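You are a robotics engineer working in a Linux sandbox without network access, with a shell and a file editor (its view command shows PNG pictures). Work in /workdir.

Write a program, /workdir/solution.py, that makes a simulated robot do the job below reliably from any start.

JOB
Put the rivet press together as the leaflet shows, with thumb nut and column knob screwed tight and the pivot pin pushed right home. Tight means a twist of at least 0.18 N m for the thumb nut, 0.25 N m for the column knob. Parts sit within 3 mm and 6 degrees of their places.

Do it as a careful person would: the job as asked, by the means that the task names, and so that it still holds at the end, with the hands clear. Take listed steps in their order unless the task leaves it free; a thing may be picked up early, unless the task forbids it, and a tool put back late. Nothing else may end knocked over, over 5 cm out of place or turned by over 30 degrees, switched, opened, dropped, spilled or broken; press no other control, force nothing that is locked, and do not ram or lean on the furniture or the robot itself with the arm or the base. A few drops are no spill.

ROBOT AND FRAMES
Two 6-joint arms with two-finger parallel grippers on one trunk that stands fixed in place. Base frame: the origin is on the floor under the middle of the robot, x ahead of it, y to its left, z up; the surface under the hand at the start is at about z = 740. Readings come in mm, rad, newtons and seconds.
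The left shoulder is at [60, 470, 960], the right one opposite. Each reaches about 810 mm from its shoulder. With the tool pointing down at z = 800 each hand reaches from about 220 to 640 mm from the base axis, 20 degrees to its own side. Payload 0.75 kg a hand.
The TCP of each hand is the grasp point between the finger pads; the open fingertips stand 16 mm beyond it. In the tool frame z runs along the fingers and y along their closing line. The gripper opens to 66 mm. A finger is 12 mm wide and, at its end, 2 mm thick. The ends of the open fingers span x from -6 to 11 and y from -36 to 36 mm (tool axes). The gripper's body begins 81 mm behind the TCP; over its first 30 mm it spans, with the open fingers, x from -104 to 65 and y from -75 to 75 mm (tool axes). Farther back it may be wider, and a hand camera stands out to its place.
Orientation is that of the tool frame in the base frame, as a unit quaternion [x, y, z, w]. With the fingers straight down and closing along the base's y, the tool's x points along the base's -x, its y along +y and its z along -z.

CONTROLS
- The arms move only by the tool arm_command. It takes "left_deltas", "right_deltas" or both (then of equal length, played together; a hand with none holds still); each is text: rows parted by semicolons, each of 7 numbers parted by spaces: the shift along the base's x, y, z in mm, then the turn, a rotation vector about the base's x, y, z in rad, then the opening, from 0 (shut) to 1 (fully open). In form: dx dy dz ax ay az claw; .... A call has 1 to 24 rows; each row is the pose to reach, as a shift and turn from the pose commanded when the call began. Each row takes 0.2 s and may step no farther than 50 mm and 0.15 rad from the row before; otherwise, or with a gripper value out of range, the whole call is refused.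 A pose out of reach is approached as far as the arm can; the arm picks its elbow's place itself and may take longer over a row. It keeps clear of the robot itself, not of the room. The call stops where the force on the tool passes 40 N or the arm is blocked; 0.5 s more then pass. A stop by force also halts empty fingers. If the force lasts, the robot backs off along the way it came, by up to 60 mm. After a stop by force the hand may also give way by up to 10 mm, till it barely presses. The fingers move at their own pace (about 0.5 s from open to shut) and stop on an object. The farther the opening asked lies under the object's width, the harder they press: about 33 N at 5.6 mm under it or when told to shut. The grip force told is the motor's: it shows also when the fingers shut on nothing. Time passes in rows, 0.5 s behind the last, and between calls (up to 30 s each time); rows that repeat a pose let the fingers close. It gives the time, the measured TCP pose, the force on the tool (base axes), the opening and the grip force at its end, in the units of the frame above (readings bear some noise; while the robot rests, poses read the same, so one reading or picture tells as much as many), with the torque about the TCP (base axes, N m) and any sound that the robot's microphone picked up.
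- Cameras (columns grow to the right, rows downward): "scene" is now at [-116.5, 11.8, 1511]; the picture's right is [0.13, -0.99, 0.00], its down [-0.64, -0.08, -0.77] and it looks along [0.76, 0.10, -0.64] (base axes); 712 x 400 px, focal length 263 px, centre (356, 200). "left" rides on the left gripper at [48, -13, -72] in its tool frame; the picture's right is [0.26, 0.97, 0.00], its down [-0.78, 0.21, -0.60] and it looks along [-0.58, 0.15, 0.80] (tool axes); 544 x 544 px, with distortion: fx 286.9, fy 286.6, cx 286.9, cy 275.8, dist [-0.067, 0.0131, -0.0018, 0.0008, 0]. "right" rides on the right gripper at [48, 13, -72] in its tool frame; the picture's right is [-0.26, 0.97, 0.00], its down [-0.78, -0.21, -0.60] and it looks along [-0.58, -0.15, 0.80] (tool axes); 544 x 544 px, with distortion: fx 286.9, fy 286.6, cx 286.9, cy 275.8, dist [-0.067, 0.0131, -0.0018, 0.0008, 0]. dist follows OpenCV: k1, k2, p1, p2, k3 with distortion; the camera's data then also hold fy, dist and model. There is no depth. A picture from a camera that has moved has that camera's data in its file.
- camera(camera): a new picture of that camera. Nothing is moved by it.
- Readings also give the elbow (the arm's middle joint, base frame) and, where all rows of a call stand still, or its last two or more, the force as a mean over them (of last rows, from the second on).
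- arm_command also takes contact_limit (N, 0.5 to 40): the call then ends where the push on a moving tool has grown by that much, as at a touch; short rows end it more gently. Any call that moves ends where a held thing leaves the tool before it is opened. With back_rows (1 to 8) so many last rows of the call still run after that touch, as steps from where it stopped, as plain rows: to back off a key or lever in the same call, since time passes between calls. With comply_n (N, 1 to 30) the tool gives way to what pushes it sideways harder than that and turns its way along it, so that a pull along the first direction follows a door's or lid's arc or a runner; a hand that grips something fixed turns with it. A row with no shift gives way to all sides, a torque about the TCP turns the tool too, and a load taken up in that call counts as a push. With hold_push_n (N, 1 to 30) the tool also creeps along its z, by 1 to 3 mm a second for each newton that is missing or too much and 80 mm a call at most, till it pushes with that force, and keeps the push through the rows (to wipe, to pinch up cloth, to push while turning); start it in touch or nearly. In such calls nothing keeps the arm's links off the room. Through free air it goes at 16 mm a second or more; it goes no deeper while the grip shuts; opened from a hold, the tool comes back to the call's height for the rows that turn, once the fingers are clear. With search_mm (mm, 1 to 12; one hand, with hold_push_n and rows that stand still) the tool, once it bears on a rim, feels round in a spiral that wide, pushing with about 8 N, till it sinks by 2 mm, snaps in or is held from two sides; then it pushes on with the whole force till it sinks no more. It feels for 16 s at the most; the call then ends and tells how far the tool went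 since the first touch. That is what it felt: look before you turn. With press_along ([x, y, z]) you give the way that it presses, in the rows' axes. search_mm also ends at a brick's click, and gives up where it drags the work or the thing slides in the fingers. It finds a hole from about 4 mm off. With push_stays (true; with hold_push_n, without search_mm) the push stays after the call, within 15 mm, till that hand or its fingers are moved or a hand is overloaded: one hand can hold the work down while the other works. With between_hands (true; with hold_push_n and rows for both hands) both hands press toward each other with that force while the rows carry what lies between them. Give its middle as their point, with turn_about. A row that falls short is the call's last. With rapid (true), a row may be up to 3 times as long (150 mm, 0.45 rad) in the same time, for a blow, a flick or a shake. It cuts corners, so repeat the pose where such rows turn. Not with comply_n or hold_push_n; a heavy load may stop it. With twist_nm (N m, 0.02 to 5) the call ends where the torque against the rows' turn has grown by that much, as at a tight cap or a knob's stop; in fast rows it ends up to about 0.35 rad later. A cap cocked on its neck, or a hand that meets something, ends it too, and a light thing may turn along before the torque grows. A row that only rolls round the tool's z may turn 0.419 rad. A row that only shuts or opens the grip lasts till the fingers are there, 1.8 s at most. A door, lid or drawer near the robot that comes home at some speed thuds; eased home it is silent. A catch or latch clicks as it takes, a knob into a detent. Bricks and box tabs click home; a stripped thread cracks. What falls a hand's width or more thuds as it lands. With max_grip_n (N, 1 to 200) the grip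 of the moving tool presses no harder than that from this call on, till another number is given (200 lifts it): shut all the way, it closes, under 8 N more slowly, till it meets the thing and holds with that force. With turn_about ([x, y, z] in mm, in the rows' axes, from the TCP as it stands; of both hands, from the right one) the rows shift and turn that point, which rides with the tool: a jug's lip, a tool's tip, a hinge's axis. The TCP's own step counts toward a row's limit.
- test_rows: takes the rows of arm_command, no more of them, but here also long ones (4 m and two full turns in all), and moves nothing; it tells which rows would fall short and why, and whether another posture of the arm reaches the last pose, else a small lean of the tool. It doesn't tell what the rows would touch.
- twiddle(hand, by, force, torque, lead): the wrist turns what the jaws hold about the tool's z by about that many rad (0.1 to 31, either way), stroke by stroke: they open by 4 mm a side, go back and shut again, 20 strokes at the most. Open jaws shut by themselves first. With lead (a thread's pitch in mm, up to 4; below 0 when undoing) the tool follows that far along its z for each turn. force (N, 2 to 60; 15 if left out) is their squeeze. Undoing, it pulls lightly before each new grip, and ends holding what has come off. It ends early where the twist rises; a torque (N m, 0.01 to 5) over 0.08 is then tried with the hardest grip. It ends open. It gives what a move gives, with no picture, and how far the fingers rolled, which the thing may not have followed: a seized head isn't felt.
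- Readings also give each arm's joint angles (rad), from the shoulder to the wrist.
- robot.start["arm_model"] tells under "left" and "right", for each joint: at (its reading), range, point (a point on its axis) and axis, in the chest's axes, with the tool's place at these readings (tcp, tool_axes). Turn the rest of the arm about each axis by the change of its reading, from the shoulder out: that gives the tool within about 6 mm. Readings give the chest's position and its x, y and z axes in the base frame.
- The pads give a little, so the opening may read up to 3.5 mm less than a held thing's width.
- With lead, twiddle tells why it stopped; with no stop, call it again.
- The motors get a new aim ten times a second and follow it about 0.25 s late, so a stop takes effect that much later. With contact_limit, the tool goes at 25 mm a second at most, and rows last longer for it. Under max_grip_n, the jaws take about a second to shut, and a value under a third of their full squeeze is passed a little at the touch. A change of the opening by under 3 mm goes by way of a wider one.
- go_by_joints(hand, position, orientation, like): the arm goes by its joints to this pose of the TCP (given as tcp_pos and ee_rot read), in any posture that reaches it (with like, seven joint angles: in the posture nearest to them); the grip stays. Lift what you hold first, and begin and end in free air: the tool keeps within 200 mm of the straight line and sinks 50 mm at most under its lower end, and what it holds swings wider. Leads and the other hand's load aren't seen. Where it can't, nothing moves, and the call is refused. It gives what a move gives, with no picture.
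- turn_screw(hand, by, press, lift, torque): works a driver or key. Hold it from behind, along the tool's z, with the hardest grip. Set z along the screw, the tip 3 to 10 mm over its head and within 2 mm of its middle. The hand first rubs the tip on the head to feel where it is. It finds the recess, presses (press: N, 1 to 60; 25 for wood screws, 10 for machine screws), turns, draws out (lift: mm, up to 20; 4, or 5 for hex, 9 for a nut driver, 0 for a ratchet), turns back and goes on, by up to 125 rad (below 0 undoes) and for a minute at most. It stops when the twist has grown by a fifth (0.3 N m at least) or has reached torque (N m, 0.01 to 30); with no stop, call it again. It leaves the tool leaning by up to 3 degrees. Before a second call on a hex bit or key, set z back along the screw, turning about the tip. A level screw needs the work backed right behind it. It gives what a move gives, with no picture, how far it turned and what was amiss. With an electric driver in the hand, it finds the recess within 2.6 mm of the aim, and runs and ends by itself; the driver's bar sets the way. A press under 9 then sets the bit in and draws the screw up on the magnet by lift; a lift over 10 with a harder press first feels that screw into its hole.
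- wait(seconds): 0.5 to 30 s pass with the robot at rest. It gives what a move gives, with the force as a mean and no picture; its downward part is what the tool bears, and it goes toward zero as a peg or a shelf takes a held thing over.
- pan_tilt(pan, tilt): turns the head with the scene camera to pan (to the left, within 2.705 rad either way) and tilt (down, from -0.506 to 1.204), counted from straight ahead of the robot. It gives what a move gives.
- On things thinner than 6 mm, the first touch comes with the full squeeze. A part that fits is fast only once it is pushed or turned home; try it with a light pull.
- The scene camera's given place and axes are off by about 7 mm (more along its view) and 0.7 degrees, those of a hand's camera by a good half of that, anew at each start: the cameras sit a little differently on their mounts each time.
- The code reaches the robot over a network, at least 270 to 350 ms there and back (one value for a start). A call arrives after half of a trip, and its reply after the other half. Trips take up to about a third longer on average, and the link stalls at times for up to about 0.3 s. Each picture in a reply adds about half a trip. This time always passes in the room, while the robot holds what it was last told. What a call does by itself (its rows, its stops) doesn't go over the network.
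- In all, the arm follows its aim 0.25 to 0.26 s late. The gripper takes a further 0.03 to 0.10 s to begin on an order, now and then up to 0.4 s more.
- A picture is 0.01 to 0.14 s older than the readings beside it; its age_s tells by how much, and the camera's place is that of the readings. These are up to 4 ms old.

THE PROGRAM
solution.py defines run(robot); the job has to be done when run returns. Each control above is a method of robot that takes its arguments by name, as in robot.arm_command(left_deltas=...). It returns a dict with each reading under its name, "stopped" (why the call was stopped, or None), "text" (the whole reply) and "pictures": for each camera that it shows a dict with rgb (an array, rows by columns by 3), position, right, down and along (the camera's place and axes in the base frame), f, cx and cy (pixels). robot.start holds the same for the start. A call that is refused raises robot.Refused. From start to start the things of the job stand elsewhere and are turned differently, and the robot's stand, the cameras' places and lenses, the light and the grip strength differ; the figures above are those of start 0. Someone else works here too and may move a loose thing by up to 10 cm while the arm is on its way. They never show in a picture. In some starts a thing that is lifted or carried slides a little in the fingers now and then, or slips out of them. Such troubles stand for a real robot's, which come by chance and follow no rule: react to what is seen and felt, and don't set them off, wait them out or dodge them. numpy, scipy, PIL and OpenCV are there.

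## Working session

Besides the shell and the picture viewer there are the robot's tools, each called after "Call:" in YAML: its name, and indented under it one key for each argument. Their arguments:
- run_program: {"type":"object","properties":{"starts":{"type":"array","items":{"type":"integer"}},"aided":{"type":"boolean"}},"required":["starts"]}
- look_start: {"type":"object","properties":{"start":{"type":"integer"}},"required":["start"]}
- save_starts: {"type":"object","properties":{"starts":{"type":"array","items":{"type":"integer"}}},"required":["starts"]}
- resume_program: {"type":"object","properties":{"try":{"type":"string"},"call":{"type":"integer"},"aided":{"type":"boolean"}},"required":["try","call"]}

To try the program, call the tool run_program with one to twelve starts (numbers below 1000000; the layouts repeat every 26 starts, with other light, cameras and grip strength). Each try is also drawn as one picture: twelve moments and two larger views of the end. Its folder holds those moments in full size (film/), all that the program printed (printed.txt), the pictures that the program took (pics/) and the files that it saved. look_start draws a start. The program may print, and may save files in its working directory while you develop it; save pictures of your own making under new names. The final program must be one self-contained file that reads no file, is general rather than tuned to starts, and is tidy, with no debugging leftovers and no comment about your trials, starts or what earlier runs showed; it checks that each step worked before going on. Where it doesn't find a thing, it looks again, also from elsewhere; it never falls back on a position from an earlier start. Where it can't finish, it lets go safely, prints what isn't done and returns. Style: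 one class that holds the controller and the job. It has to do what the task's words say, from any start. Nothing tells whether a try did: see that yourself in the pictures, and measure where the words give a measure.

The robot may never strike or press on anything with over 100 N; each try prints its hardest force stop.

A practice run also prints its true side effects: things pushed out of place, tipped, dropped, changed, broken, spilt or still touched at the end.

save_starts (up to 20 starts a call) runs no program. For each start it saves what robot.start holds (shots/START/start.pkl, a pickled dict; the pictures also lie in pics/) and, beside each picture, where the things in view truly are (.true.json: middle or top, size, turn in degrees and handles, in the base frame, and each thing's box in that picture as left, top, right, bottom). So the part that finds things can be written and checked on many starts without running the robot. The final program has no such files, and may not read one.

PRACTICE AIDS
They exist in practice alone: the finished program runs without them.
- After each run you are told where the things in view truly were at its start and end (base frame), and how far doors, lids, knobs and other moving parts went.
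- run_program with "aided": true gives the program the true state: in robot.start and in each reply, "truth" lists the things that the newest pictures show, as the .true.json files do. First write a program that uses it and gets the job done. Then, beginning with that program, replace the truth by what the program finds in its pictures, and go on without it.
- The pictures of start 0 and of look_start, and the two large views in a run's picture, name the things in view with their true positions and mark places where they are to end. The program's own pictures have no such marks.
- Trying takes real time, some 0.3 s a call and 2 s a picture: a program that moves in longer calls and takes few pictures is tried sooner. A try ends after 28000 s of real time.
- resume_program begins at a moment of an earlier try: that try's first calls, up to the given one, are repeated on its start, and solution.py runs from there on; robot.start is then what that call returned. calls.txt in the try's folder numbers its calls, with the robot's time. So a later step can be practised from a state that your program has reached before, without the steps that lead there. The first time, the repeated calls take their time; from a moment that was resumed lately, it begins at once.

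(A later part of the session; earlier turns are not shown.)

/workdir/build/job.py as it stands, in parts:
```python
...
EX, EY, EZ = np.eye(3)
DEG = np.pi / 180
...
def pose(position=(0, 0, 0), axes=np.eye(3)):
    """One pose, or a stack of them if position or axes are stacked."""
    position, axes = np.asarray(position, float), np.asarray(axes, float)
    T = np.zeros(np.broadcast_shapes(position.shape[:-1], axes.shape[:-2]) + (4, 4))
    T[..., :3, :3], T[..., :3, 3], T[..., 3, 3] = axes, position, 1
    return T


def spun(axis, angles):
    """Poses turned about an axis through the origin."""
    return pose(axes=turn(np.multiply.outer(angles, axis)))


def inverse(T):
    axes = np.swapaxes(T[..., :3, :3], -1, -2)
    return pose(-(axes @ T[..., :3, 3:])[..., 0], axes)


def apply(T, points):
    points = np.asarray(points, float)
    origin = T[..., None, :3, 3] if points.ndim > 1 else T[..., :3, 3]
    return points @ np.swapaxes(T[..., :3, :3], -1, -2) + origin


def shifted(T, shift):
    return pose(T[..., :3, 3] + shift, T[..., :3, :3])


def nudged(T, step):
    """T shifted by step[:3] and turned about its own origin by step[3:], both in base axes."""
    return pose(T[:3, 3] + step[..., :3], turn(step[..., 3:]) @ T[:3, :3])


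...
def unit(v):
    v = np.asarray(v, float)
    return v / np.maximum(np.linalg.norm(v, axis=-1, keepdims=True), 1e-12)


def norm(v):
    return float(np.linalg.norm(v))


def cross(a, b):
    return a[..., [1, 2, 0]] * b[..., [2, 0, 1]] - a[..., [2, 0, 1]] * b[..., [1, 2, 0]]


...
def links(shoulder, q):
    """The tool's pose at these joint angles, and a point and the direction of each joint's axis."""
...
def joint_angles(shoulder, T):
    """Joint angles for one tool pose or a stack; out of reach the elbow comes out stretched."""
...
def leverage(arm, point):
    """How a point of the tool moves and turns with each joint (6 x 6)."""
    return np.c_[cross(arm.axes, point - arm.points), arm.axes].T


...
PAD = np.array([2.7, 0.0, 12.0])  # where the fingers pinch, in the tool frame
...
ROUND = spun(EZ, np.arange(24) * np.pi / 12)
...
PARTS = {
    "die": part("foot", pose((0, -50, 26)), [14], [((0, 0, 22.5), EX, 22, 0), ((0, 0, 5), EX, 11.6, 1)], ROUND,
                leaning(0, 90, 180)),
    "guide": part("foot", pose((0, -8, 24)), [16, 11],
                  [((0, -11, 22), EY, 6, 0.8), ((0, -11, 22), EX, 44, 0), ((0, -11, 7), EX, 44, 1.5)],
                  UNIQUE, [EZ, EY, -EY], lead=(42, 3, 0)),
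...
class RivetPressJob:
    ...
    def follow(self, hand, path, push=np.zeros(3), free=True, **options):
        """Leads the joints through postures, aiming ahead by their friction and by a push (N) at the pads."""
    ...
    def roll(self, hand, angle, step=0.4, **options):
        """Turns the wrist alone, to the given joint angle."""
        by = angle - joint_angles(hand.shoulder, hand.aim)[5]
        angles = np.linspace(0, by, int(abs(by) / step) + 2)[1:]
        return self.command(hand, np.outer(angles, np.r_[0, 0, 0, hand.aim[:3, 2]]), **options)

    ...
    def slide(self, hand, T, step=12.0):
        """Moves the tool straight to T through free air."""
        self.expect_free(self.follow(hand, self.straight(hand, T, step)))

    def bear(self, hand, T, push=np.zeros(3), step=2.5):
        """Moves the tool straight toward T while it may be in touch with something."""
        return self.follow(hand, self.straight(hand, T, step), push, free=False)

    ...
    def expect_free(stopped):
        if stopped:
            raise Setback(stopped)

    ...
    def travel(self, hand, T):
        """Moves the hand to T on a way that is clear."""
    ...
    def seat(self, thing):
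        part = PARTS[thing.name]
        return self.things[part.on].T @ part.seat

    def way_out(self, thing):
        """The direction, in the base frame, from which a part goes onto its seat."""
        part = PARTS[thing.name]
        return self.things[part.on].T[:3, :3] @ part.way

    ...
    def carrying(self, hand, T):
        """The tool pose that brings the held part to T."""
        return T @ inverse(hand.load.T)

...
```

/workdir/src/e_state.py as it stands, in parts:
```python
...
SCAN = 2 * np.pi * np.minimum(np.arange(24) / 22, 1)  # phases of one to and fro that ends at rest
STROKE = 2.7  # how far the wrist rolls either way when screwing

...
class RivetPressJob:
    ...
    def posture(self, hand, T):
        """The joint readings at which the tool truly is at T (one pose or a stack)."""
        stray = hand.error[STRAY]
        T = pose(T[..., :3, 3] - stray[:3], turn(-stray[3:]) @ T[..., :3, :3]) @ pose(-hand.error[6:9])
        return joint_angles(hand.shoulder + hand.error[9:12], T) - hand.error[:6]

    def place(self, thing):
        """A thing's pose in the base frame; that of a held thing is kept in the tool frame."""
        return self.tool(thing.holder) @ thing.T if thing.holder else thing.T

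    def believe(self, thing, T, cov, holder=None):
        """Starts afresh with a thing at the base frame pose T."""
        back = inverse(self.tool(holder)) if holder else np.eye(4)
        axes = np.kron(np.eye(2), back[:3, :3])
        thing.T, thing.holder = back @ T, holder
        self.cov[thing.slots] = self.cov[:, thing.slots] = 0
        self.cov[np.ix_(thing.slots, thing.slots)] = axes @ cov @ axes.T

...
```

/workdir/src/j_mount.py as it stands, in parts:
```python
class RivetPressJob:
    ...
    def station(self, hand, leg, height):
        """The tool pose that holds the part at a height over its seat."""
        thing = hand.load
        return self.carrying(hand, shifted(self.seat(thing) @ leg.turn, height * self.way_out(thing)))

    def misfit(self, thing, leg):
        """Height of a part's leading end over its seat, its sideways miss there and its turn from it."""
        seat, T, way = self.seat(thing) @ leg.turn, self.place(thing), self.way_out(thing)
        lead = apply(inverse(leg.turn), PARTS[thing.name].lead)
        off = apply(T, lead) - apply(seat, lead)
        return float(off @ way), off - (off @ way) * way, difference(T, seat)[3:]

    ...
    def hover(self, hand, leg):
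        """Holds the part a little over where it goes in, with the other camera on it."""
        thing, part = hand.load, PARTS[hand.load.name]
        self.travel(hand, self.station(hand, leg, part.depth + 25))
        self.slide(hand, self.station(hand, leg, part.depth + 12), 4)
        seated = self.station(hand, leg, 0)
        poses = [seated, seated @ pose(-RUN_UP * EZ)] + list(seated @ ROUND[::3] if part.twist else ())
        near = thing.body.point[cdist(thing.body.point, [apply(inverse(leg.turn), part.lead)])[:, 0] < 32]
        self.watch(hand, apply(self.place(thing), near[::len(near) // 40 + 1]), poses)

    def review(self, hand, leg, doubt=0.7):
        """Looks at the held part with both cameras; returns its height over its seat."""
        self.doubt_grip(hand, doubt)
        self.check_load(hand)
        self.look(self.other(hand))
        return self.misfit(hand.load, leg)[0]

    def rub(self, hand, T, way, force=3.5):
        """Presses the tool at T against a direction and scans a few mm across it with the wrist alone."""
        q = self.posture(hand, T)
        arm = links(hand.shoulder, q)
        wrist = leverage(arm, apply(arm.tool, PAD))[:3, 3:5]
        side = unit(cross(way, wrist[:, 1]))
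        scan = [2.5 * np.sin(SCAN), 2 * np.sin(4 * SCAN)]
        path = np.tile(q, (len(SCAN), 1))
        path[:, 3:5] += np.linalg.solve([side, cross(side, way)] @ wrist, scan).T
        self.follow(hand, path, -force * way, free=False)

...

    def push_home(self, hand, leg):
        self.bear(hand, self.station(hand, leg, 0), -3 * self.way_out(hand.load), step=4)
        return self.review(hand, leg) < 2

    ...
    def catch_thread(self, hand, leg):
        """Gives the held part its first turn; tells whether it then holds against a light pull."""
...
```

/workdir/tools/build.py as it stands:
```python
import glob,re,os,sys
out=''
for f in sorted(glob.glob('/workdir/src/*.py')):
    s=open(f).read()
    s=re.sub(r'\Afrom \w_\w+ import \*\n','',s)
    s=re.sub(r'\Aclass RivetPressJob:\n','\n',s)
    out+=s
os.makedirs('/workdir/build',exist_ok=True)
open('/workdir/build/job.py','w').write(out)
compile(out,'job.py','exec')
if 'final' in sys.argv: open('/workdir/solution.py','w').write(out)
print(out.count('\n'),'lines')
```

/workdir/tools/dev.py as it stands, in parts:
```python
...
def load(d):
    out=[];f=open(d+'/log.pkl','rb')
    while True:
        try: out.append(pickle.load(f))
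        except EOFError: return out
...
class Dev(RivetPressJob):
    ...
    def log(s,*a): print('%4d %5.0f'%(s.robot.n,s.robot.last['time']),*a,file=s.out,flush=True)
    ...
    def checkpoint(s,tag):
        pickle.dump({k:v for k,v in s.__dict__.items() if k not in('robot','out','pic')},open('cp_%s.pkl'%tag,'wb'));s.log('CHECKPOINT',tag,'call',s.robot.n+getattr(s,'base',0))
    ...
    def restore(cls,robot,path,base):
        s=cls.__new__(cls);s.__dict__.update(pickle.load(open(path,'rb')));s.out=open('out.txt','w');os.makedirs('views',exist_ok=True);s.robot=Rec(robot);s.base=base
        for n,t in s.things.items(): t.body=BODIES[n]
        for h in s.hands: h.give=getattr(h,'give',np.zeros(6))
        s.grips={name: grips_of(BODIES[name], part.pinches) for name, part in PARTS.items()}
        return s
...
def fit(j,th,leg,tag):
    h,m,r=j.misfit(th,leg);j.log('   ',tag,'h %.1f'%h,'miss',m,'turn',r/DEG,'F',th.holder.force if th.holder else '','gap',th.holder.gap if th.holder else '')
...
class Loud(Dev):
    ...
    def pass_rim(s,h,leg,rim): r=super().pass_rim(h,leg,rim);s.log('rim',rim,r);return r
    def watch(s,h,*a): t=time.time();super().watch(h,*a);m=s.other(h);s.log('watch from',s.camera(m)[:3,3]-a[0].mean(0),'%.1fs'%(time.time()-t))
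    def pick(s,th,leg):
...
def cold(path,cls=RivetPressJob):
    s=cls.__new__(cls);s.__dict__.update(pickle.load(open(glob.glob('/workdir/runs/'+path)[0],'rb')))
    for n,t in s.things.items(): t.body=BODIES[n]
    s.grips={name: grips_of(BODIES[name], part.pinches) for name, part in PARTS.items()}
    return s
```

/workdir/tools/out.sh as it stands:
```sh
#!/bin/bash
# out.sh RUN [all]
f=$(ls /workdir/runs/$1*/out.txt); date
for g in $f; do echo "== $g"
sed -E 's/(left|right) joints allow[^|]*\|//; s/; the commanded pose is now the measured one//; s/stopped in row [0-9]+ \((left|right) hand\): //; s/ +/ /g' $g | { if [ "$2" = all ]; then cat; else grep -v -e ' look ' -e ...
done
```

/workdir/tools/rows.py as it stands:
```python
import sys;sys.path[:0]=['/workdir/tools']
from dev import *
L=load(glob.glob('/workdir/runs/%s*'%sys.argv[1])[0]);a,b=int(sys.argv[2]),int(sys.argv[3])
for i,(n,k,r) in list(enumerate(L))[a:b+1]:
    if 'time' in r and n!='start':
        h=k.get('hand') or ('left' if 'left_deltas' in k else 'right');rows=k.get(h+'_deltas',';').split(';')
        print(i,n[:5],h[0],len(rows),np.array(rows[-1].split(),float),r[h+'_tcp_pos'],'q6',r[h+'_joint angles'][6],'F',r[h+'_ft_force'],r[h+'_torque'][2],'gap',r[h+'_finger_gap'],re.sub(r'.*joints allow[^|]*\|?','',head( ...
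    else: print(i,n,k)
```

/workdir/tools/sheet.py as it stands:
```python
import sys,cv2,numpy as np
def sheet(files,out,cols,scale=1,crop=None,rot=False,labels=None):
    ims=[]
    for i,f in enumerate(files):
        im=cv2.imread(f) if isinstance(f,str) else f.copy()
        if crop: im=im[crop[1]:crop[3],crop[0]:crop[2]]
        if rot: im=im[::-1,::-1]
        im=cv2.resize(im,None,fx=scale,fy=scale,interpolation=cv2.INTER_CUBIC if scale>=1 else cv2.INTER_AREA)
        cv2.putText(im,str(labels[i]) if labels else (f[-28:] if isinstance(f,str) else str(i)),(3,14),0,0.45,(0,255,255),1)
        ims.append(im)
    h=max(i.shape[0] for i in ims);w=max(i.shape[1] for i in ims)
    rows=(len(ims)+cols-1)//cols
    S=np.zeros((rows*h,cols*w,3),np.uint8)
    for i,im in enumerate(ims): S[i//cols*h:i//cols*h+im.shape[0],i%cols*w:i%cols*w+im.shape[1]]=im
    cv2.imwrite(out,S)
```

```bash
cd /workdir && python3 tools/rows.py 032 0 26; cat > /tmp/a.py <<'E'
import sys;sys.path[:0]=['/workdir/tools']
from dev import *
j=cold('031*/cp_knob.pkl');h=j.leg.hand
print(h.name,h.q,h.sag*1000,h.friction*1000,h.going,h.give*1000, (joint_angles(h.shoulder,h.aim)-h.q)*1000)
L=load(glob.glob('/workdir/runs/032*')[0])
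aim=h.aim.copy()
np.set_printoptions(precision=1)
q0=h.q
for i,(n,k,r) in enumerate(L[:27]):
    if n=='arm_command':
        rows=np.array([x.split() for x in k['left_deltas'].split(';')],float)
        a0=aim
        aim=nudged(aim,rows[-1,:6])
        read=pose(r['left_tcp_pos'],Rotation.from_quat(r['left_ee_rot']).as_matrix())
        q=joint_angles(h.shoulder,read);qa=joint_angles(h.shoulder,aim)
        print(i,len(rows),'q',(q-q0)*1000,'aim-q',(qa-q)*1000,'F',r['left_ft_force'])
E
python3 /tmp/a.py
```

```text
0 start {}
1 arm_c l 6 [ 5.3  5.2 -7.8 -0.  -0.   0.   0. ] [442.9, 46.1, 909.2] q6 -1.464 F [6.6, -8.5, 0.4] 0.0 gap 36.2 
2 arm_c l 24 [ -4.3   2.1 -29.2   0.    0.   -0.    0. ] [444.2, 49.4, 908.7] q6 -1.466 F [-0.3, 1.6, 7.5] 0.01 gap 36.2 
3 camera {'camera': 'left'}
4 camera {'camera': 'right'}
5 arm_c l 7 [ 0.3 -5.5 19.5  0.  -0.1  0.   0. ] [440.3, 45.5, 915.7] q6 -1.447 F [-4.7, 7.1, -2.6] -0.05 gap 36.2 
6 camera {'camera': 'left'}
7 camera {'camera': 'right'}
8 arm_c l 4 [-0.3 -0.7 11.2 -0.  -0.   0.   0. ] [441.0, 44.0, 909.3] q6 -1.443 F [7.5, -7.7, 0.3] -0.02 gap 36.2 
9 arm_c l 24 [-1.9  2.  -7.   0.   0.  -0.   0. ] [438.2, 46.0, 909.8] q6 -1.443 F [0.0, 0.7, -1.8] -0.02 gap 36.2 
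10 camera {'camera': 'left'}
11 camera {'camera': 'right'}
12 arm_c l 5 [ 4.9 -2.4 18.2 -0.  -0.   0.   0. ] [441.6, 43.4, 917.3] q6 -1.449 F [3.2, -3.5, -2.1] 0.0 gap 36.2 
13 camera {'camera': 'left'}
14 camera {'camera': 'right'}
15 arm_c l 6 [ -4.2   2.7 -34.3   0.1   0.   -0.    0. ] [441.6, 45.8, 909.6] q6 -1.44 F [-1.7, 3.7, 3.0] -0.05 gap 36.2 
16 arm_c l 24 [-0.9  3.3 -7.   0.   0.   0.   0. ] [441.0, 45.5, 906.9] q6 -1.445 F [5.4, -6.3, 10.6] -0.03 gap 36.2 
17 camera {'camera': 'left'}
18 camera {'camera': 'right'}
19 arm_c l 1 [ 3.4 -4.7 18.3 -0.  -0.  -0.   0. ] [440.9, 45.3, 907.0] q6 -1.445 F [0.4, 0.0, -3.1] 0.0 gap 36.2 
20 arm_c l 2 [ 0.9 -1.1 10.2 -0.  -0.   0.   0. ] [441.7, 44.2, 912.6] q6 -1.445 F [-3.5, 3.7, -2.5] -0.01 gap 36.2 
21 camera {'camera': 'left'}
22 camera {'camera': 'right'}
23 arm_c l 3 [-2.1  0.8  1.5 -0.  -0.  -0.   0. ] [440.7, 44.8, 908.0] q6 -1.438 F [6.2, -8.7, 1.2] 0.04 gap 36.8 
24 arm_c l 24 [-0.7  3.3 -7.3  0.   0.   0.   0. ] [440.4, 45.8, 908.2] q6 -1.443 F [6.8, -10.1, -0.6] -0.04 gap 36.8 
25 camera {'camera': 'left'}
26 camera {'camera': 'right'}
left [-0.9  0.9  0.6  0.1  1.6  1.5] [ -0.8 -27.   -8.9   1.1  -1.1  -2.8] [ 3.  19.4  8.2  4.5  5.2  2.4] [-1. -1.  1. -1. -1. -1.] [ 0.  -1.5 -0.8  0.1  0.  -0. ] [ -1.5 -42.8  -2.   -0.8  -5.4  -6.4]
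1 6 q [  4.6 -25.7  82.8   7.7 -71.9  -8.7] aim-q [  3.8 -47.   -1.5   0.2  -0.6  -1.3] F [6.6, -8.5, 0.4]
2 24 q [ 10.8 -27.6  87.9   5.7 -68.6  -4.3] aim-q [-2.4  0.4  3.3 -7.  -0.1 -0.9] F [-0.3, 1.6, 7.5]
5 7 q [-15.2 -19.2  51.5  52.6 -35.7 -27.7] aim-q [ -0.9  -8.7 -20.7  -0.3   4.    0.9] F [-4.7, 7.1, -2.6]
8 4 q [-15.4 -26.2  86.2  51.  -75.2 -31.2] aim-q [ -0.7 -51.2   1.5  -2.4  -2.7  -2.5] F [7.5, -7.7, 0.3]
9 24 q [-17.3 -35.5 102.2  51.9 -71.7 -29.6] aim-q [  1.2 -35.1  -4.4  -4.   -2.4   0.4] F [0.0, 0.7, -1.8]
12 5 q [-12.2 -42.3  89.6  42.2 -79.3 -23.9] aim-q [  2.  -49.2 -12.1   0.4  -0.1  -2.3] F [3.2, -3.5, -2.1]
15 6 q [-15.1 -38.8 109.6  58.2 -90.1 -33.3] aim-q [-1.8 -7.7 -3.6 -4.4  2.8  1.7] F [-1.7, 3.7, 3.0]
16 24 q [-12.2 -35.7 111.8  46.5 -92.7 -25.5] aim-q [ 1.1 -4.   3.8 -2.3  9.2 -1.9] F [5.4, -6.3, 10.6]
19 1 q [-12.5 -35.1 110.4  46.5 -91.8 -25.7] aim-q [ -0.5 -29.1  -8.3   1.2  -2.1  -2.5] F [0.4, 0.0, -3.1]
20 2 q [-11.9 -35.9  93.2  44.4 -81.5 -26.1] aim-q [ -1.4 -35.3 -11.4   4.1   0.3  -2. ] F [-3.5, 3.7, -2.5]
23 3 q [ -16.   -47.1  130.3   54.1 -109.6  -33.4] aim-q [ -2.3 -56.7   8.6   3.2 -10.   -0.7] F [6.2, -8.7, 1.2]
24 24 q [ -13.3  -59.5  152.7   48.5 -124.8  -27.6] aim-q [  1.  -37.2  -4.4  -0.8   9.4  -2.1] F [6.8, -10.1, -0.6]
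```

```bash
cd /workdir && python3 - <<'E'
import re
s=open('src/j_mount.py').read()
a=s.index('    def rub(self');b=s.index('    def push_home(self')
new='''    def inching(self, hand, leg, height):
        """The posture that centres the held part's leading end at a height, by the wrist and just one more joint.

        The other joints are left to rest in their friction, so that they add no error.
        """
        thing = hand.load
        now, miss, _ = self.misfit(thing, leg)
        lead = apply(self.place(thing) @ inverse(leg.turn), PARTS[thing.name].lead)
        J = leverage(links(hand.shoulder, hand.q + hand.error[:6]), lead)[:3]
        joints = [np.abs(cross(J[:, 3], J[:, 4]) @ J[:, :3]).argmax(), 3, 4]
        hand.going = np.where(np.isin(np.arange(6), joints), hand.going, 0)
        q = hand.q.copy()
        q[joints] += np.linalg.solve(J[:, joints], (height - now) * self.way_out(thing) - miss)
        return q

    def line_up(self, hand, leg, rim):
        """Brings the held part from where it hovers to just over a rim."""
        _, miss, askew = self.misfit(hand.load, leg)
        if norm(miss) > 2 or norm(askew) > 1.2 * DEG:
            self.slide(hand, self.station(hand, leg, rim + 12), 4)
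        for above in (6.5, 3):
            self.expect_free(self.follow(hand, np.linspace(hand.q, self.inching(hand, leg, rim + above), 4)[1:]))
        self.review(hand, leg, 0.2)

    def press(self, hand, leg, height):
        """Centres the held part and presses it lightly toward a height."""
        now, way = self.misfit(hand.load, leg)[0], self.way_out(hand.load)
        first, last = (self.inching(hand, leg, h) for h in (now - 0.5, height))
        self.follow(hand, np.linspace(first, last, 3), free=False)
        self.follow(hand, [last] * 2, -PUSH * way, free=False)

    def rub(self, hand, leg, rim, reach):
        """Presses the held part on a rim and circles it inward, with the wrist alone."""
        q, way = self.inching(hand, leg, rim), self.way_out(hand.load)
        arm = links(hand.shoulder, q)
        wrist = leverage(arm, apply(arm.tool, PAD))[:3, 3:5]
        side = unit(cross(way, wrist[:, 1]))
        radius = reach * np.interp(SCAN, (0, 0.7, 2, 2 * np.pi), (0, 1, 1, 0))
        path = np.tile(q, (len(SCAN), 1))
        path[:, 3:5] += np.linalg.solve([side, cross(side, way)] @ wrist, radius * [np.cos(3 * SCAN), np.sin(3 * SCAN)]).T
        self.follow(hand, path, -PUSH * way, free=False)

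    def swing(self, hand, leg, rim):
        """Presses the held part on a rim and swings it a little about its leading end."""
        pivot, way = apply(self.seat(hand.load), PARTS[hand.load.name].lead), self.way_out(hand.load)
        poses = pose(pivot) @ spun(way, 2.5 * DEG * np.sin(SCAN)) @ pose(-pivot) @ self.station(hand, leg, rim)
        self.follow(hand, self.posture(hand, poses), -PUSH * way, free=False)

    def pass_rim(self, hand, leg, rim):
        """Works the held part past the rim at that height; tells whether it went."""
        thing, part = hand.load, PARTS[hand.load.name]
        under = rim - (1.0 if part.twist else 1.5)
        if self.misfit(thing, leg)[0] > rim + 6:
            self.bear(hand, self.station(hand, leg, rim + 4), step=3)
        self.press(hand, leg, min(rim - 1, self.misfit(thing, leg)[0] - 1))
        for reach in (1.3, 2.2):
            if self.misfit(thing, leg)[0] > under:
                if thing.name == "guide" and rim < part.depth:
                    self.swing(hand, leg, rim)
                else:
                    self.rub(hand, leg, rim, reach)
            if self.review(hand, leg) < under and norm(self.misfit(thing, leg)[1]) < 2.5:
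                return True
        return False

'''
s=s[:a]+new+s[b:]
s=s.replace("self.bear(hand, self.station(hand, leg, 0), -3 * self.way_out(hand.load), step=4)","self.bear(hand, self.station(hand, leg, 0), -PUSH * self.way_out(hand.load), step=4)")
open('src/j_mount.py','w').write(s)
s=open('src/e_state.py').read()
s=s.replace("STROKE = 2.7","PUSH = 3.0  # N with which a part is pressed on a rim\nSTROKE = 2.7")
open('src/e_state.py','w').write(s)
s=open('tools/dev.py').read()
s=s.replace("    def watch(s,h,*a)","""    def press(s,h,leg,*a): super().press(h,leg,*a);fit(s,h.load,leg,'pressed')
    def rub(s,h,leg,*a): super().rub(h,leg,*a);fit(s,h.load,leg,'rubbed')
    def inching(s,h,leg,height): fit(s,h.load,leg,'  inch to %.1f'%height) if getattr(s,'chatty',0) else 0;return super().inching(h,leg,height)
    def watch(s,h,*a)""")
open('tools/dev.py','w').write(s)
E
python3 tools/build.py
cat > solution.py <<'E'
import sys;sys.path[:0]=['/workdir/tools']
from dev import *
def run(robot):
    j=Loud.restore(robot,'/workdir/runs/031_start10/cp_knob.pkl',244);j.chatty=1
    try:
        f=j.things['foot'];j.believe(f,shifted(f.T,(740-f.T[2,3])*EZ),np.diag(np.array([1,1,.2,.002,.002,.01])**2))
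        th=j.things['knob'];leg=j.leg;h=leg.hand;rim=10
        j.roll(h,-STROKE);j.going=0;j.review(h,leg,1)
        for k in range(5):
            j.line_up(h,leg,rim);ok=j.pass_rim(h,leg,rim)
            if k==4 and ok: break
            j.bear(h,j.station(h,leg,rim+12));j.review(h,leg,.3)
        else: return
        j.log('thread',j.catch_thread(h,leg));j.checkpoint('caught')
    except Exception: j.log(traceback.format_exc());j.checkpoint("fail")
E
sed -i 's/j.roll(h,-STROKE);j.going=0;/j.log(h.q);j.roll(h,-STROKE);/' solution.py
```

```text
1498 lines
```

Call:
resume_program:
  try: "031_start10"
  call: 244
  aided: true

```text
start 10: the program ran to its end; ended at 558 s after 3 calls; force stops 0; side effects: press knob is still touched; picture: runs/033_start10/film.png
truly, at the start (base frame, mm): press foot middle [392.0, 72.0, 805.0], turned -117.0 degrees; brass die middle [408.0, 409.0, 754.0], turned 76.0 degrees; edge guide middle [383.0, 278.0, 756.0], turned -150.0 degrees; column spacer middle [467.0, 459.0, 781.0], turned -45.0 degrees; press head middle [607.0, 81.0, 784.0], turned -12.0 degrees; return spring middle [543.0, -99.0, 762.0], turned 127.0 degrees; press ram middle [496.0, -362.0, 785.0], turned -4.0 degrees; press lever middle [543.0, -245.0, 785.0], turned -90.0 degrees; pivot pin middle [478.0, -159.0, 765.0], turned 156.0 degrees; thumb nut middle [512.0, 250.0, 767.0], turned 138.0 degrees; column knob middle [569.0, 365.0, 764.0], turned 52.0 degrees; die board middle [554.0, 352.0, 750.0], turned -91.0 degrees; ram board middle [543.0, -170.0, 759.0], turned -90.0 degrees; leaflet middle [802.0, 151.0, 873.0], turned -89.0 degrees
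truly, at the end (base frame, mm): press foot middle [392.0, 72.0, 805.0], turned -117.0 degrees; brass die middle [347.0, 95.0, 780.0], turned 34.0 degrees; edge guide middle [385.0, 76.0, 780.0], turned -116.0 degrees; column spacer middle [441.0, 47.0, 796.0], turned -27.0 degrees; press head middle [393.0, 72.0, 871.0], turned -117.0 degrees; return spring middle [543.0, -99.0, 762.0], turned 127.0 degrees; press ram middle [496.0, -362.0, 785.0], turned -4.0 degrees; press lever middle [543.0, -245.0, 785.0], turned -90.0 degrees; pivot pin middle [478.0, -159.0, 765.0], turned 156.0 degrees; thumb nut middle [369.0, 37.0, 790.0], turned -16.0 degrees; column knob middle [439.0, 42.0, 895.0], turned 168.0 degrees; ram board middle [543.0, -170.0, 759.0], turned -90.0 degrees; die board middle [554.0, 352.0, 750.0], turned -91.0 degrees; leaflet middle [802.0, 151.0, 873.0], turned -89.0 degrees
```

```bash
cd /workdir && tools/out.sh 033
```

```text
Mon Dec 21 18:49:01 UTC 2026
== /workdir/runs/033_start10/out.txt
 0 552 [-0.9 0.9 0.6 0.1 1.6 1.5]
 3 556 (21.5 [-2.9 -3.5 0. ]) true (880.0, 1) h 20.7 miss [-2.2 -5.6 0. ] turn [ 0.8 0.3 -122. ] F [ 1.1 -1. -0.9] gap 36.7
 3 556 Traceback (most recent call last):
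 File "solution.py", line 10, in run
 j.line_up(h,leg,rim);ok=j.pass_rim(h,leg,rim)
 ~~~~~~~~~^^^^^^^^^^^
 File "/workdir/build/job.py", line 1402, in line_up
 self.slide(hand, self.station(hand, leg, rim + 12), 4)
 ~~~~~~~~~~^^^^^^^^^^^^^^^^^^^^^^^^^^^^^^^^^^^^^^^^^^^^
 File "/workdir/build/job.py", line 980, in slide
 self.expect_free(self.follow(hand, self.straight(hand, T, step)))
 ~~~~~~~~~~~~~^^^^^^^^^^^^^^^
 File "/workdir/build/job.py", line 975, in straight
 raise Setback("the arm does not reach that far")
job.Setback: the arm does not reach that far

 3 556 CHECKPOINT fail call 247
```

```bash
cd /workdir && python3 - <<'E'
s=open('src/j_mount.py').read()
s=s.replace("""        self.travel(hand, self.station(hand, leg, part.depth + 25))
""","""        if part.twist:
            rolls = self.posture(hand, self.carrying(hand, self.seat(thing) @ part.twins))[:, 5]
            leg.turn = part.twins[np.abs(rolls + STROKE - 0.1).argmin()]
        self.travel(hand, self.station(hand, leg, part.depth + 25))
""")
open('src/j_mount.py','w').write(s)
s=open('solution.py').read()
s=s.replace("j.log(h.q);j.roll(h,-STROKE);","""j.roll(h,-STROKE+.1);rolls=j.posture(h,j.carrying(h,j.seat(th)@ROUND))[:,5];leg.turn=ROUND[np.abs(rolls+STROKE-.1).argmin()];""")
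open('solution.py','w').write(s)
E
python3 tools/build.py
```

```text
1501 lines
```

Call:
resume_program:
  try: "031_start10"
  call: 244
  aided: true

```text
start 10: the program ran to its end; ended at 683 s after 76 calls; force stops 0; side effects: press knob is still touched; picture: runs/034_start10/film.png
truly, at the start (base frame, mm): press foot middle [392.0, 72.0, 805.0], turned -117.0 degrees; brass die middle [408.0, 409.0, 754.0], turned 76.0 degrees; edge guide middle [383.0, 278.0, 756.0], turned -150.0 degrees; column spacer middle [467.0, 459.0, 781.0], turned -45.0 degrees; press head middle [607.0, 81.0, 784.0], turned -12.0 degrees; return spring middle [543.0, -99.0, 762.0], turned 127.0 degrees; press ram middle [496.0, -362.0, 785.0], turned -4.0 degrees; press lever middle [543.0, -245.0, 785.0], turned -90.0 degrees; pivot pin middle [478.0, -159.0, 765.0], turned 156.0 degrees; thumb nut middle [512.0, 250.0, 767.0], turned 138.0 degrees; column knob middle [569.0, 365.0, 764.0], turned 52.0 degrees; die board middle [554.0, 352.0, 750.0], turned -91.0 degrees; ram board middle [543.0, -170.0, 759.0], turned -90.0 degrees; leaflet middle [802.0, 151.0, 873.0], turned -89.0 degrees
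truly, at the end (base frame, mm): press foot middle [392.0, 72.0, 805.0], turned -116.0 degrees; brass die middle [347.0, 95.0, 780.0], turned 34.0 degrees; edge guide middle [385.0, 76.0, 780.0], turned -116.0 degrees; column spacer middle [441.0, 47.0, 796.0], turned -27.0 degrees; press head middle [393.0, 72.0, 871.0], turned -116.0 degrees; return spring middle [543.0, -99.0, 762.0], turned 127.0 degrees; press ram middle [496.0, -362.0, 785.0], turned -4.0 degrees; press lever middle [543.0, -245.0, 785.0], turned -90.0 degrees; pivot pin middle [478.0, -159.0, 765.0], turned 156.0 degrees; thumb nut middle [369.0, 37.0, 790.0], turned -16.0 degrees; column knob middle [442.0, 50.0, 895.0], turned 170.0 degrees; ram board middle [543.0, -170.0, 759.0], turned -90.0 degrees; die board middle [554.0, 352.0, 750.0], turned -91.0 degrees; leaflet middle [802.0, 151.0, 873.0], turned -89.0 degrees
```

```bash
cd /workdir && tools/out.sh 034
```

```text
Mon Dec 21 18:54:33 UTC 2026
== /workdir/runs/034_start10/out.txt
 3 556 (22.0 [-2.4 -3.2 0. ]) true (880.0, 1) h 21.2 miss [-2.1 -5.7 0. ] turn [ 0.8 -0.4 -8. ] F [ 5.2 -5.9 0.9] gap 36.7
 4 561 inch to 16.5 h 19.1 miss [ 0.2 -0.9 0. ] turn [ 0.1 -0.3 -0.2] F [ 7. -8.7 0.7] gap 36.7
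 5 562 inch to 13.0 h 17.3 miss [ 1. 1.9 -0. ] turn [ 0.7 -0.3 -0. ] F [ 1.2 -1.8 1. ] gap 36.7
 8 564 (14.6 [ 0.3 -2.7 0. ]) true (873.0, 1) h 14.2 miss [ 0. -2.9 0. ] turn [-0.1 0.1 -0.3] F [-1.2 0.3 1. ] gap 36.7
 8 564 inch to 13.7 h 14.2 miss [ 0. -2.9 0. ] turn [-0.1 0.1 -0.3] F [-1.2 0.3 1. ] gap 36.7
 8 564 inch to 9.0 h 14.2 miss [ 0. -2.9 0. ] turn [-0.1 0.1 -0.3] F [-1.2 0.3 1. ] gap 36.7
 10 568 pressed h 10.2 miss [-0.3 -1.1 0. ] turn [ 0.5 0.5 -0.4] F [-1.5 1.2 -0.1] gap 36.7
 10 568 inch to 10.0 h 10.2 miss [-0.3 -1.1 0. ] turn [ 0.5 0.5 -0.4] F [-1.5 1.2 -0.1] gap 36.7
 11 574 rubbed h 8.0 miss [-0.3 -0.4 0. ] turn [ 0.9 0.6 -0.4] F [-2.3 1.6 5.4] gap 36.7
 13 574 (8.0 [-0.3 -0.4 0. ]) true (868.0, 0) h 8.3 miss [-0.1 -1. 0. ] turn [ 0.4 0.3 -0.5] F [-2.3 1.6 5.4] gap 36.7
 13 574 rim 10 True
 16 578 (26.1 [ 2. -1.2 0. ]) true (885.0, 1) h 26.5 miss [ 2. -1.4 0. ] turn [-0.8 -0.3 0.1] F [ 5.5 -6.3 -0.1] gap 36.7
 17 582 inch to 16.5 h 22.0 miss [-0.4 1.3 -0. ] turn [0.1 0.3 0.4] F [-5.2 6.4 -2.7] gap 36.7
 18 583 inch to 13.0 h 18.0 miss [ 0.2 -0.6 0. ] turn [0. 0.3 0.2] F [-4.4 5.6 -1.1] gap 36.7
 21 584 (16.4 [ 3.6 -3. 0. ]) true (875.0, 1) h 16.0 miss [ 3.5 -3.2 0. ] turn [-0.2 -0.4 0.3] F [ 2.2 -3.9 2.2] gap 36.7
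 21 584 inch to 15.5 h 16.0 miss [ 3.5 -3.2 0. ] turn [-0.2 -0.4 0.3] F [ 2.2 -3.9 2.2] gap 36.7
 21 584 inch to 9.0 h 16.0 miss [ 3.5 -3.2 0. ] turn [-0.2 -0.4 0.3] F [ 2.2 -3.9 2.2] gap 36.7
 23 589 pressed h 9.8 miss [ 0.2 -1.1 0. ] turn [0.6 0.7 0.2] F [-2.7 3.3 0.1] gap 36.7
 23 589 inch to 10.0 h 9.8 miss [ 0.2 -1.1 0. ] turn [0.6 0.7 0.2] F [-2.7 3.3 0.1] gap 36.7
 24 595 rubbed h 8.7 miss [-0.6 -1.2 0. ] turn [0.8 0.9 0.1] F [-4.6 4.8 -0.9] gap 36.7
 26 595 (8.7 [-0.6 -1.2 0. ]) true (868.0, 0) h 8.8 miss [-0.3 -1.5 0. ] turn [0.3 0.3 0.2] F [-4.6 4.8 -0.9] gap 36.7
 26 595 rim 10 True
 29 599 (26.7 [ 2.1 -0.8 0. ]) true (886.0, 1) h 27.1 miss [ 1.8 -0.9 0. ] turn [-0.7 -0. 0.1] F [-1.4 1.5 -3.2] gap 36.7
 30 602 inch to 16.5 h 25.8 miss [ 0. -1.7 0. ] turn [-0.3 -0.4 -0.3] F [ 6. -6.3 -0.6] gap 36.7
 31 604 inch to 13.0 h 18.7 miss [ 0.3 -1.3 0. ] turn [ 0.1 -0.1 -0.2] F [-4.2 4.6 -1. ] gap 36.7
 34 605 (12.4 [ 0.2 1. -0. ]) true (870.0, 1) h 12.0 miss [ 0.1 0.9 -0. ] turn [ 0.9 0.2 -0.2] F [-4. 5.5 -0.5] gap 36.7
 34 605 inch to 11.5 h 12.0 miss [ 0.1 0.9 -0. ] turn [ 0.9 0.2 -0.2] F [-4. 5.5 -0.5] gap 36.7
 34 605 inch to 9.0 h 12.0 miss [ 0.1 0.9 -0. ] turn [ 0.9 0.2 -0.2] F [-4. 5.5 -0.5] gap 36.7
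 36 609 pressed h 10.6 miss [ 0.4 0.1 -0. ] turn [ 0.7 0.3 -0.1] F [ 6.3 -6. 4.8] gap 36.7
 36 609 inch to 10.0 h 10.6 miss [ 0.4 0.1 -0. ] turn [ 0.7 0.3 -0.1] F [ 6.3 -6. 4.8] gap 36.7
 37 615 rubbed h 10.6 miss [ 1. -0.7 0. ] turn [0.5 0.5 0. ] F [ 3. -2.5 12.4] gap 36.7
 39 615 (10.6 [ 1. -0.7 0. ]) true (870.0, 1) h 10.8 miss [ 1.1 -0.8 0. ] turn [0.6 0.5 0. ] F [ 3. -2.5 12.4] gap 36.7
 39 615 inch to 10.0 h 10.8 miss [ 1.1 -0.8 0. ] turn [0.6 0.5 0. ] F [ 3. -2.5 12.4] gap 36.7
 40 622 rubbed h 8.6 miss [-0.7 -1.1 0. ] turn [ 0.8 1.1 -0.1] F [ 2.7 -5.6 12.2] gap 36.7
 42 622 (8.6 [-0.7 -1.1 0. ]) true (868.0, 0) h 8.6 miss [-0.5 -1.6 0. ] turn [ 0.1 0.4 -0.1] F [ 2.7 -5.6 12.2] gap 36.7
 42 622 rim 10 True
 45 626 (20.9 [ 1.6 0.7 -0. ]) true (880.0, 0) h 21.2 miss [ 1.5 0.9 -0. ] turn [-0.2 0.6 0.2] F [-1.1 0.9 -2.9] gap 36.7
 45 626 inch to 16.5 h 21.2 miss [ 1.5 0.9 -0. ] turn [-0.2 0.6 0.2] F [-1.1 0.9 -2.9] gap 36.7
 46 630 inch to 13.0 h 16.8 miss [ 0.9 -0.4 0. ] turn [-0.4 0.9 0. ] F [-3.7 4.4 -0.5] gap 36.7
 49 631 (11.5 [-0.5 0.4 -0. ]) true (870.0, 1) h 11.1 miss [-0.5 0.3 -0. ] turn [-0.1 1.3 0.1] F [-6. 5.3 -0.8] gap 36.7
 49 631 inch to 10.6 h 11.1 miss [-0.5 0.3 -0. ] turn [-0.1 1.3 0.1] F [-6. 5.3 -0.8] gap 36.7
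 49 631 inch to 9.0 h 11.1 miss [-0.5 0.3 -0. ] turn [-0.1 1.3 0.1] F [-6. 5.3 -0.8] gap 36.7
 51 635 pressed h 11.1 miss [-0.9 1.1 -0. ] turn [0.1 1.3 0.1] F [ 4.7 -6.7 4.8] gap 36.7
 51 635 inch to 10.0 h 11.1 miss [-0.9 1.1 -0. ] turn [0.1 1.3 0.1] F [ 4.7 -6.7 4.8] gap 36.7
 52 641 rubbed h 11.0 miss [-0. 0.1 -0. ] turn [0. 1.2 0.1] F [-6.5 7.5 5.3] gap 36.7
 54 641 (11.0 [-0. 0.1 -0. ]) true (869.0, 2) h 11.4 miss [-0.2 0.4 -0. ] turn [0.9 1.6 0.1] F [-6.5 7.5 5.3] gap 36.7
 54 641 inch to 10.0 h 11.4 miss [-0.2 0.4 -0. ] turn [0.9 1.6 0.1] F [-6.5 7.5 5.3] gap 36.7
 55 649 rubbed h 11.2 miss [ 0.3 -0.3 0. ] turn [0.7 1.7 0.1] F [-1.3 0.7 6.9] gap 36.7
 57 649 (11.2 [ 0.3 -0.3 0. ]) true (869.0, 3) h 11.4 miss [ 0. 0.3 -0. ] turn [2. 2.3 0.1] F [-1.3 0.7 6.9] gap 36.7
 57 649 rim 10 False
 60 653 (18.3 [-0.3 0.6 -0. ]) true (877.0, 1) h 18.7 miss [-0.8 1. -0. ] turn [ 0.6 0.5 -0.1] F [ 6.8 -8.4 1. ] gap 36.7
 60 653 inch to 16.5 h 18.7 miss [-0.8 1. -0. ] turn [ 0.6 0.5 -0.1] F [ 6.8 -8.4 1. ] gap 36.7
 61 656 inch to 13.0 h 15.0 miss [ 0.1 0.4 -0. ] turn [ 0.8 0.6 -0.1] F [-5.2 6. -1.2] gap 36.7
 64 658 (16.4 [ 0.6 -1.7 0. ]) true (875.0, 0) h 16.2 miss [ 0.9 -1.7 0. ] turn [ 0.7 0.4 -0.1] F [-5.6 5.8 -1.5] gap 36.7
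 65 661 inch to 12.4 h 12.9 miss [ 1.5 0.4 -0. ] turn [-0.1 -0.1 -0. ] F [ 6.9 -9.6 1.2] gap 36.7
 65 661 inch to 9.0 h 12.9 miss [ 1.5 0.4 -0. ] turn [-0.1 -0.1 -0. ] F [ 6.9 -9.6 1.2] gap 36.7
 67 664 pressed h 11.4 miss [ 2. -1.8 0. ] turn [-0.5 -0.1 -0. ] F [ 7. -6.8 4. ] gap 36.7
 67 664 inch to 10.0 h 11.4 miss [ 2. -1.8 0. ] turn [-0.5 -0.1 -0. ] F [ 7. -6.8 4. ] gap 36.7
 68 670 rubbed h 11.5 miss [ 1.9 -0.6 -0. ] turn [-0.1 0.2 0. ] F [-0.3 1.1 5.9] gap 36.7
 70 670 (11.5 [ 1.9 -0.6 -0. ]) true (870.0, 0) h 11.3 miss [ 1.7 -0.8 0. ] turn [-0. 0.5 -0. ] F [-0.3 1.1 5.9] gap 36.7
 70 670 inch to 10.0 h 11.3 miss [ 1.7 -0.8 0. ] turn [-0. 0.5 -0. ] F [-0.3 1.1 5.9] gap 36.7
 71 677 rubbed h 11.2 miss [ 2.5 -1.1 0. ] turn [-0.1 0.5 -0.1] F [ 5.4 -6.3 10.4] gap 36.7
 73 677 (11.2 [ 2.5 -1.1 0. ]) true (870.0, 0) h 11.3 miss [ 2.5 -1. -0. ] turn [-0.1 0.8 -0. ] F [ 5.4 -6.3 10.4] gap 36.7
 73 677 rim 10 False
 76 681 (20.0 [ 0.1 1. -0. ]) true (879.0, 1) h 20.8 miss [ 0.2 0.8 -0. ] turn [-0.1 0.2 -0.1] F [ 7. -7.6 1. ] gap 36.7
```

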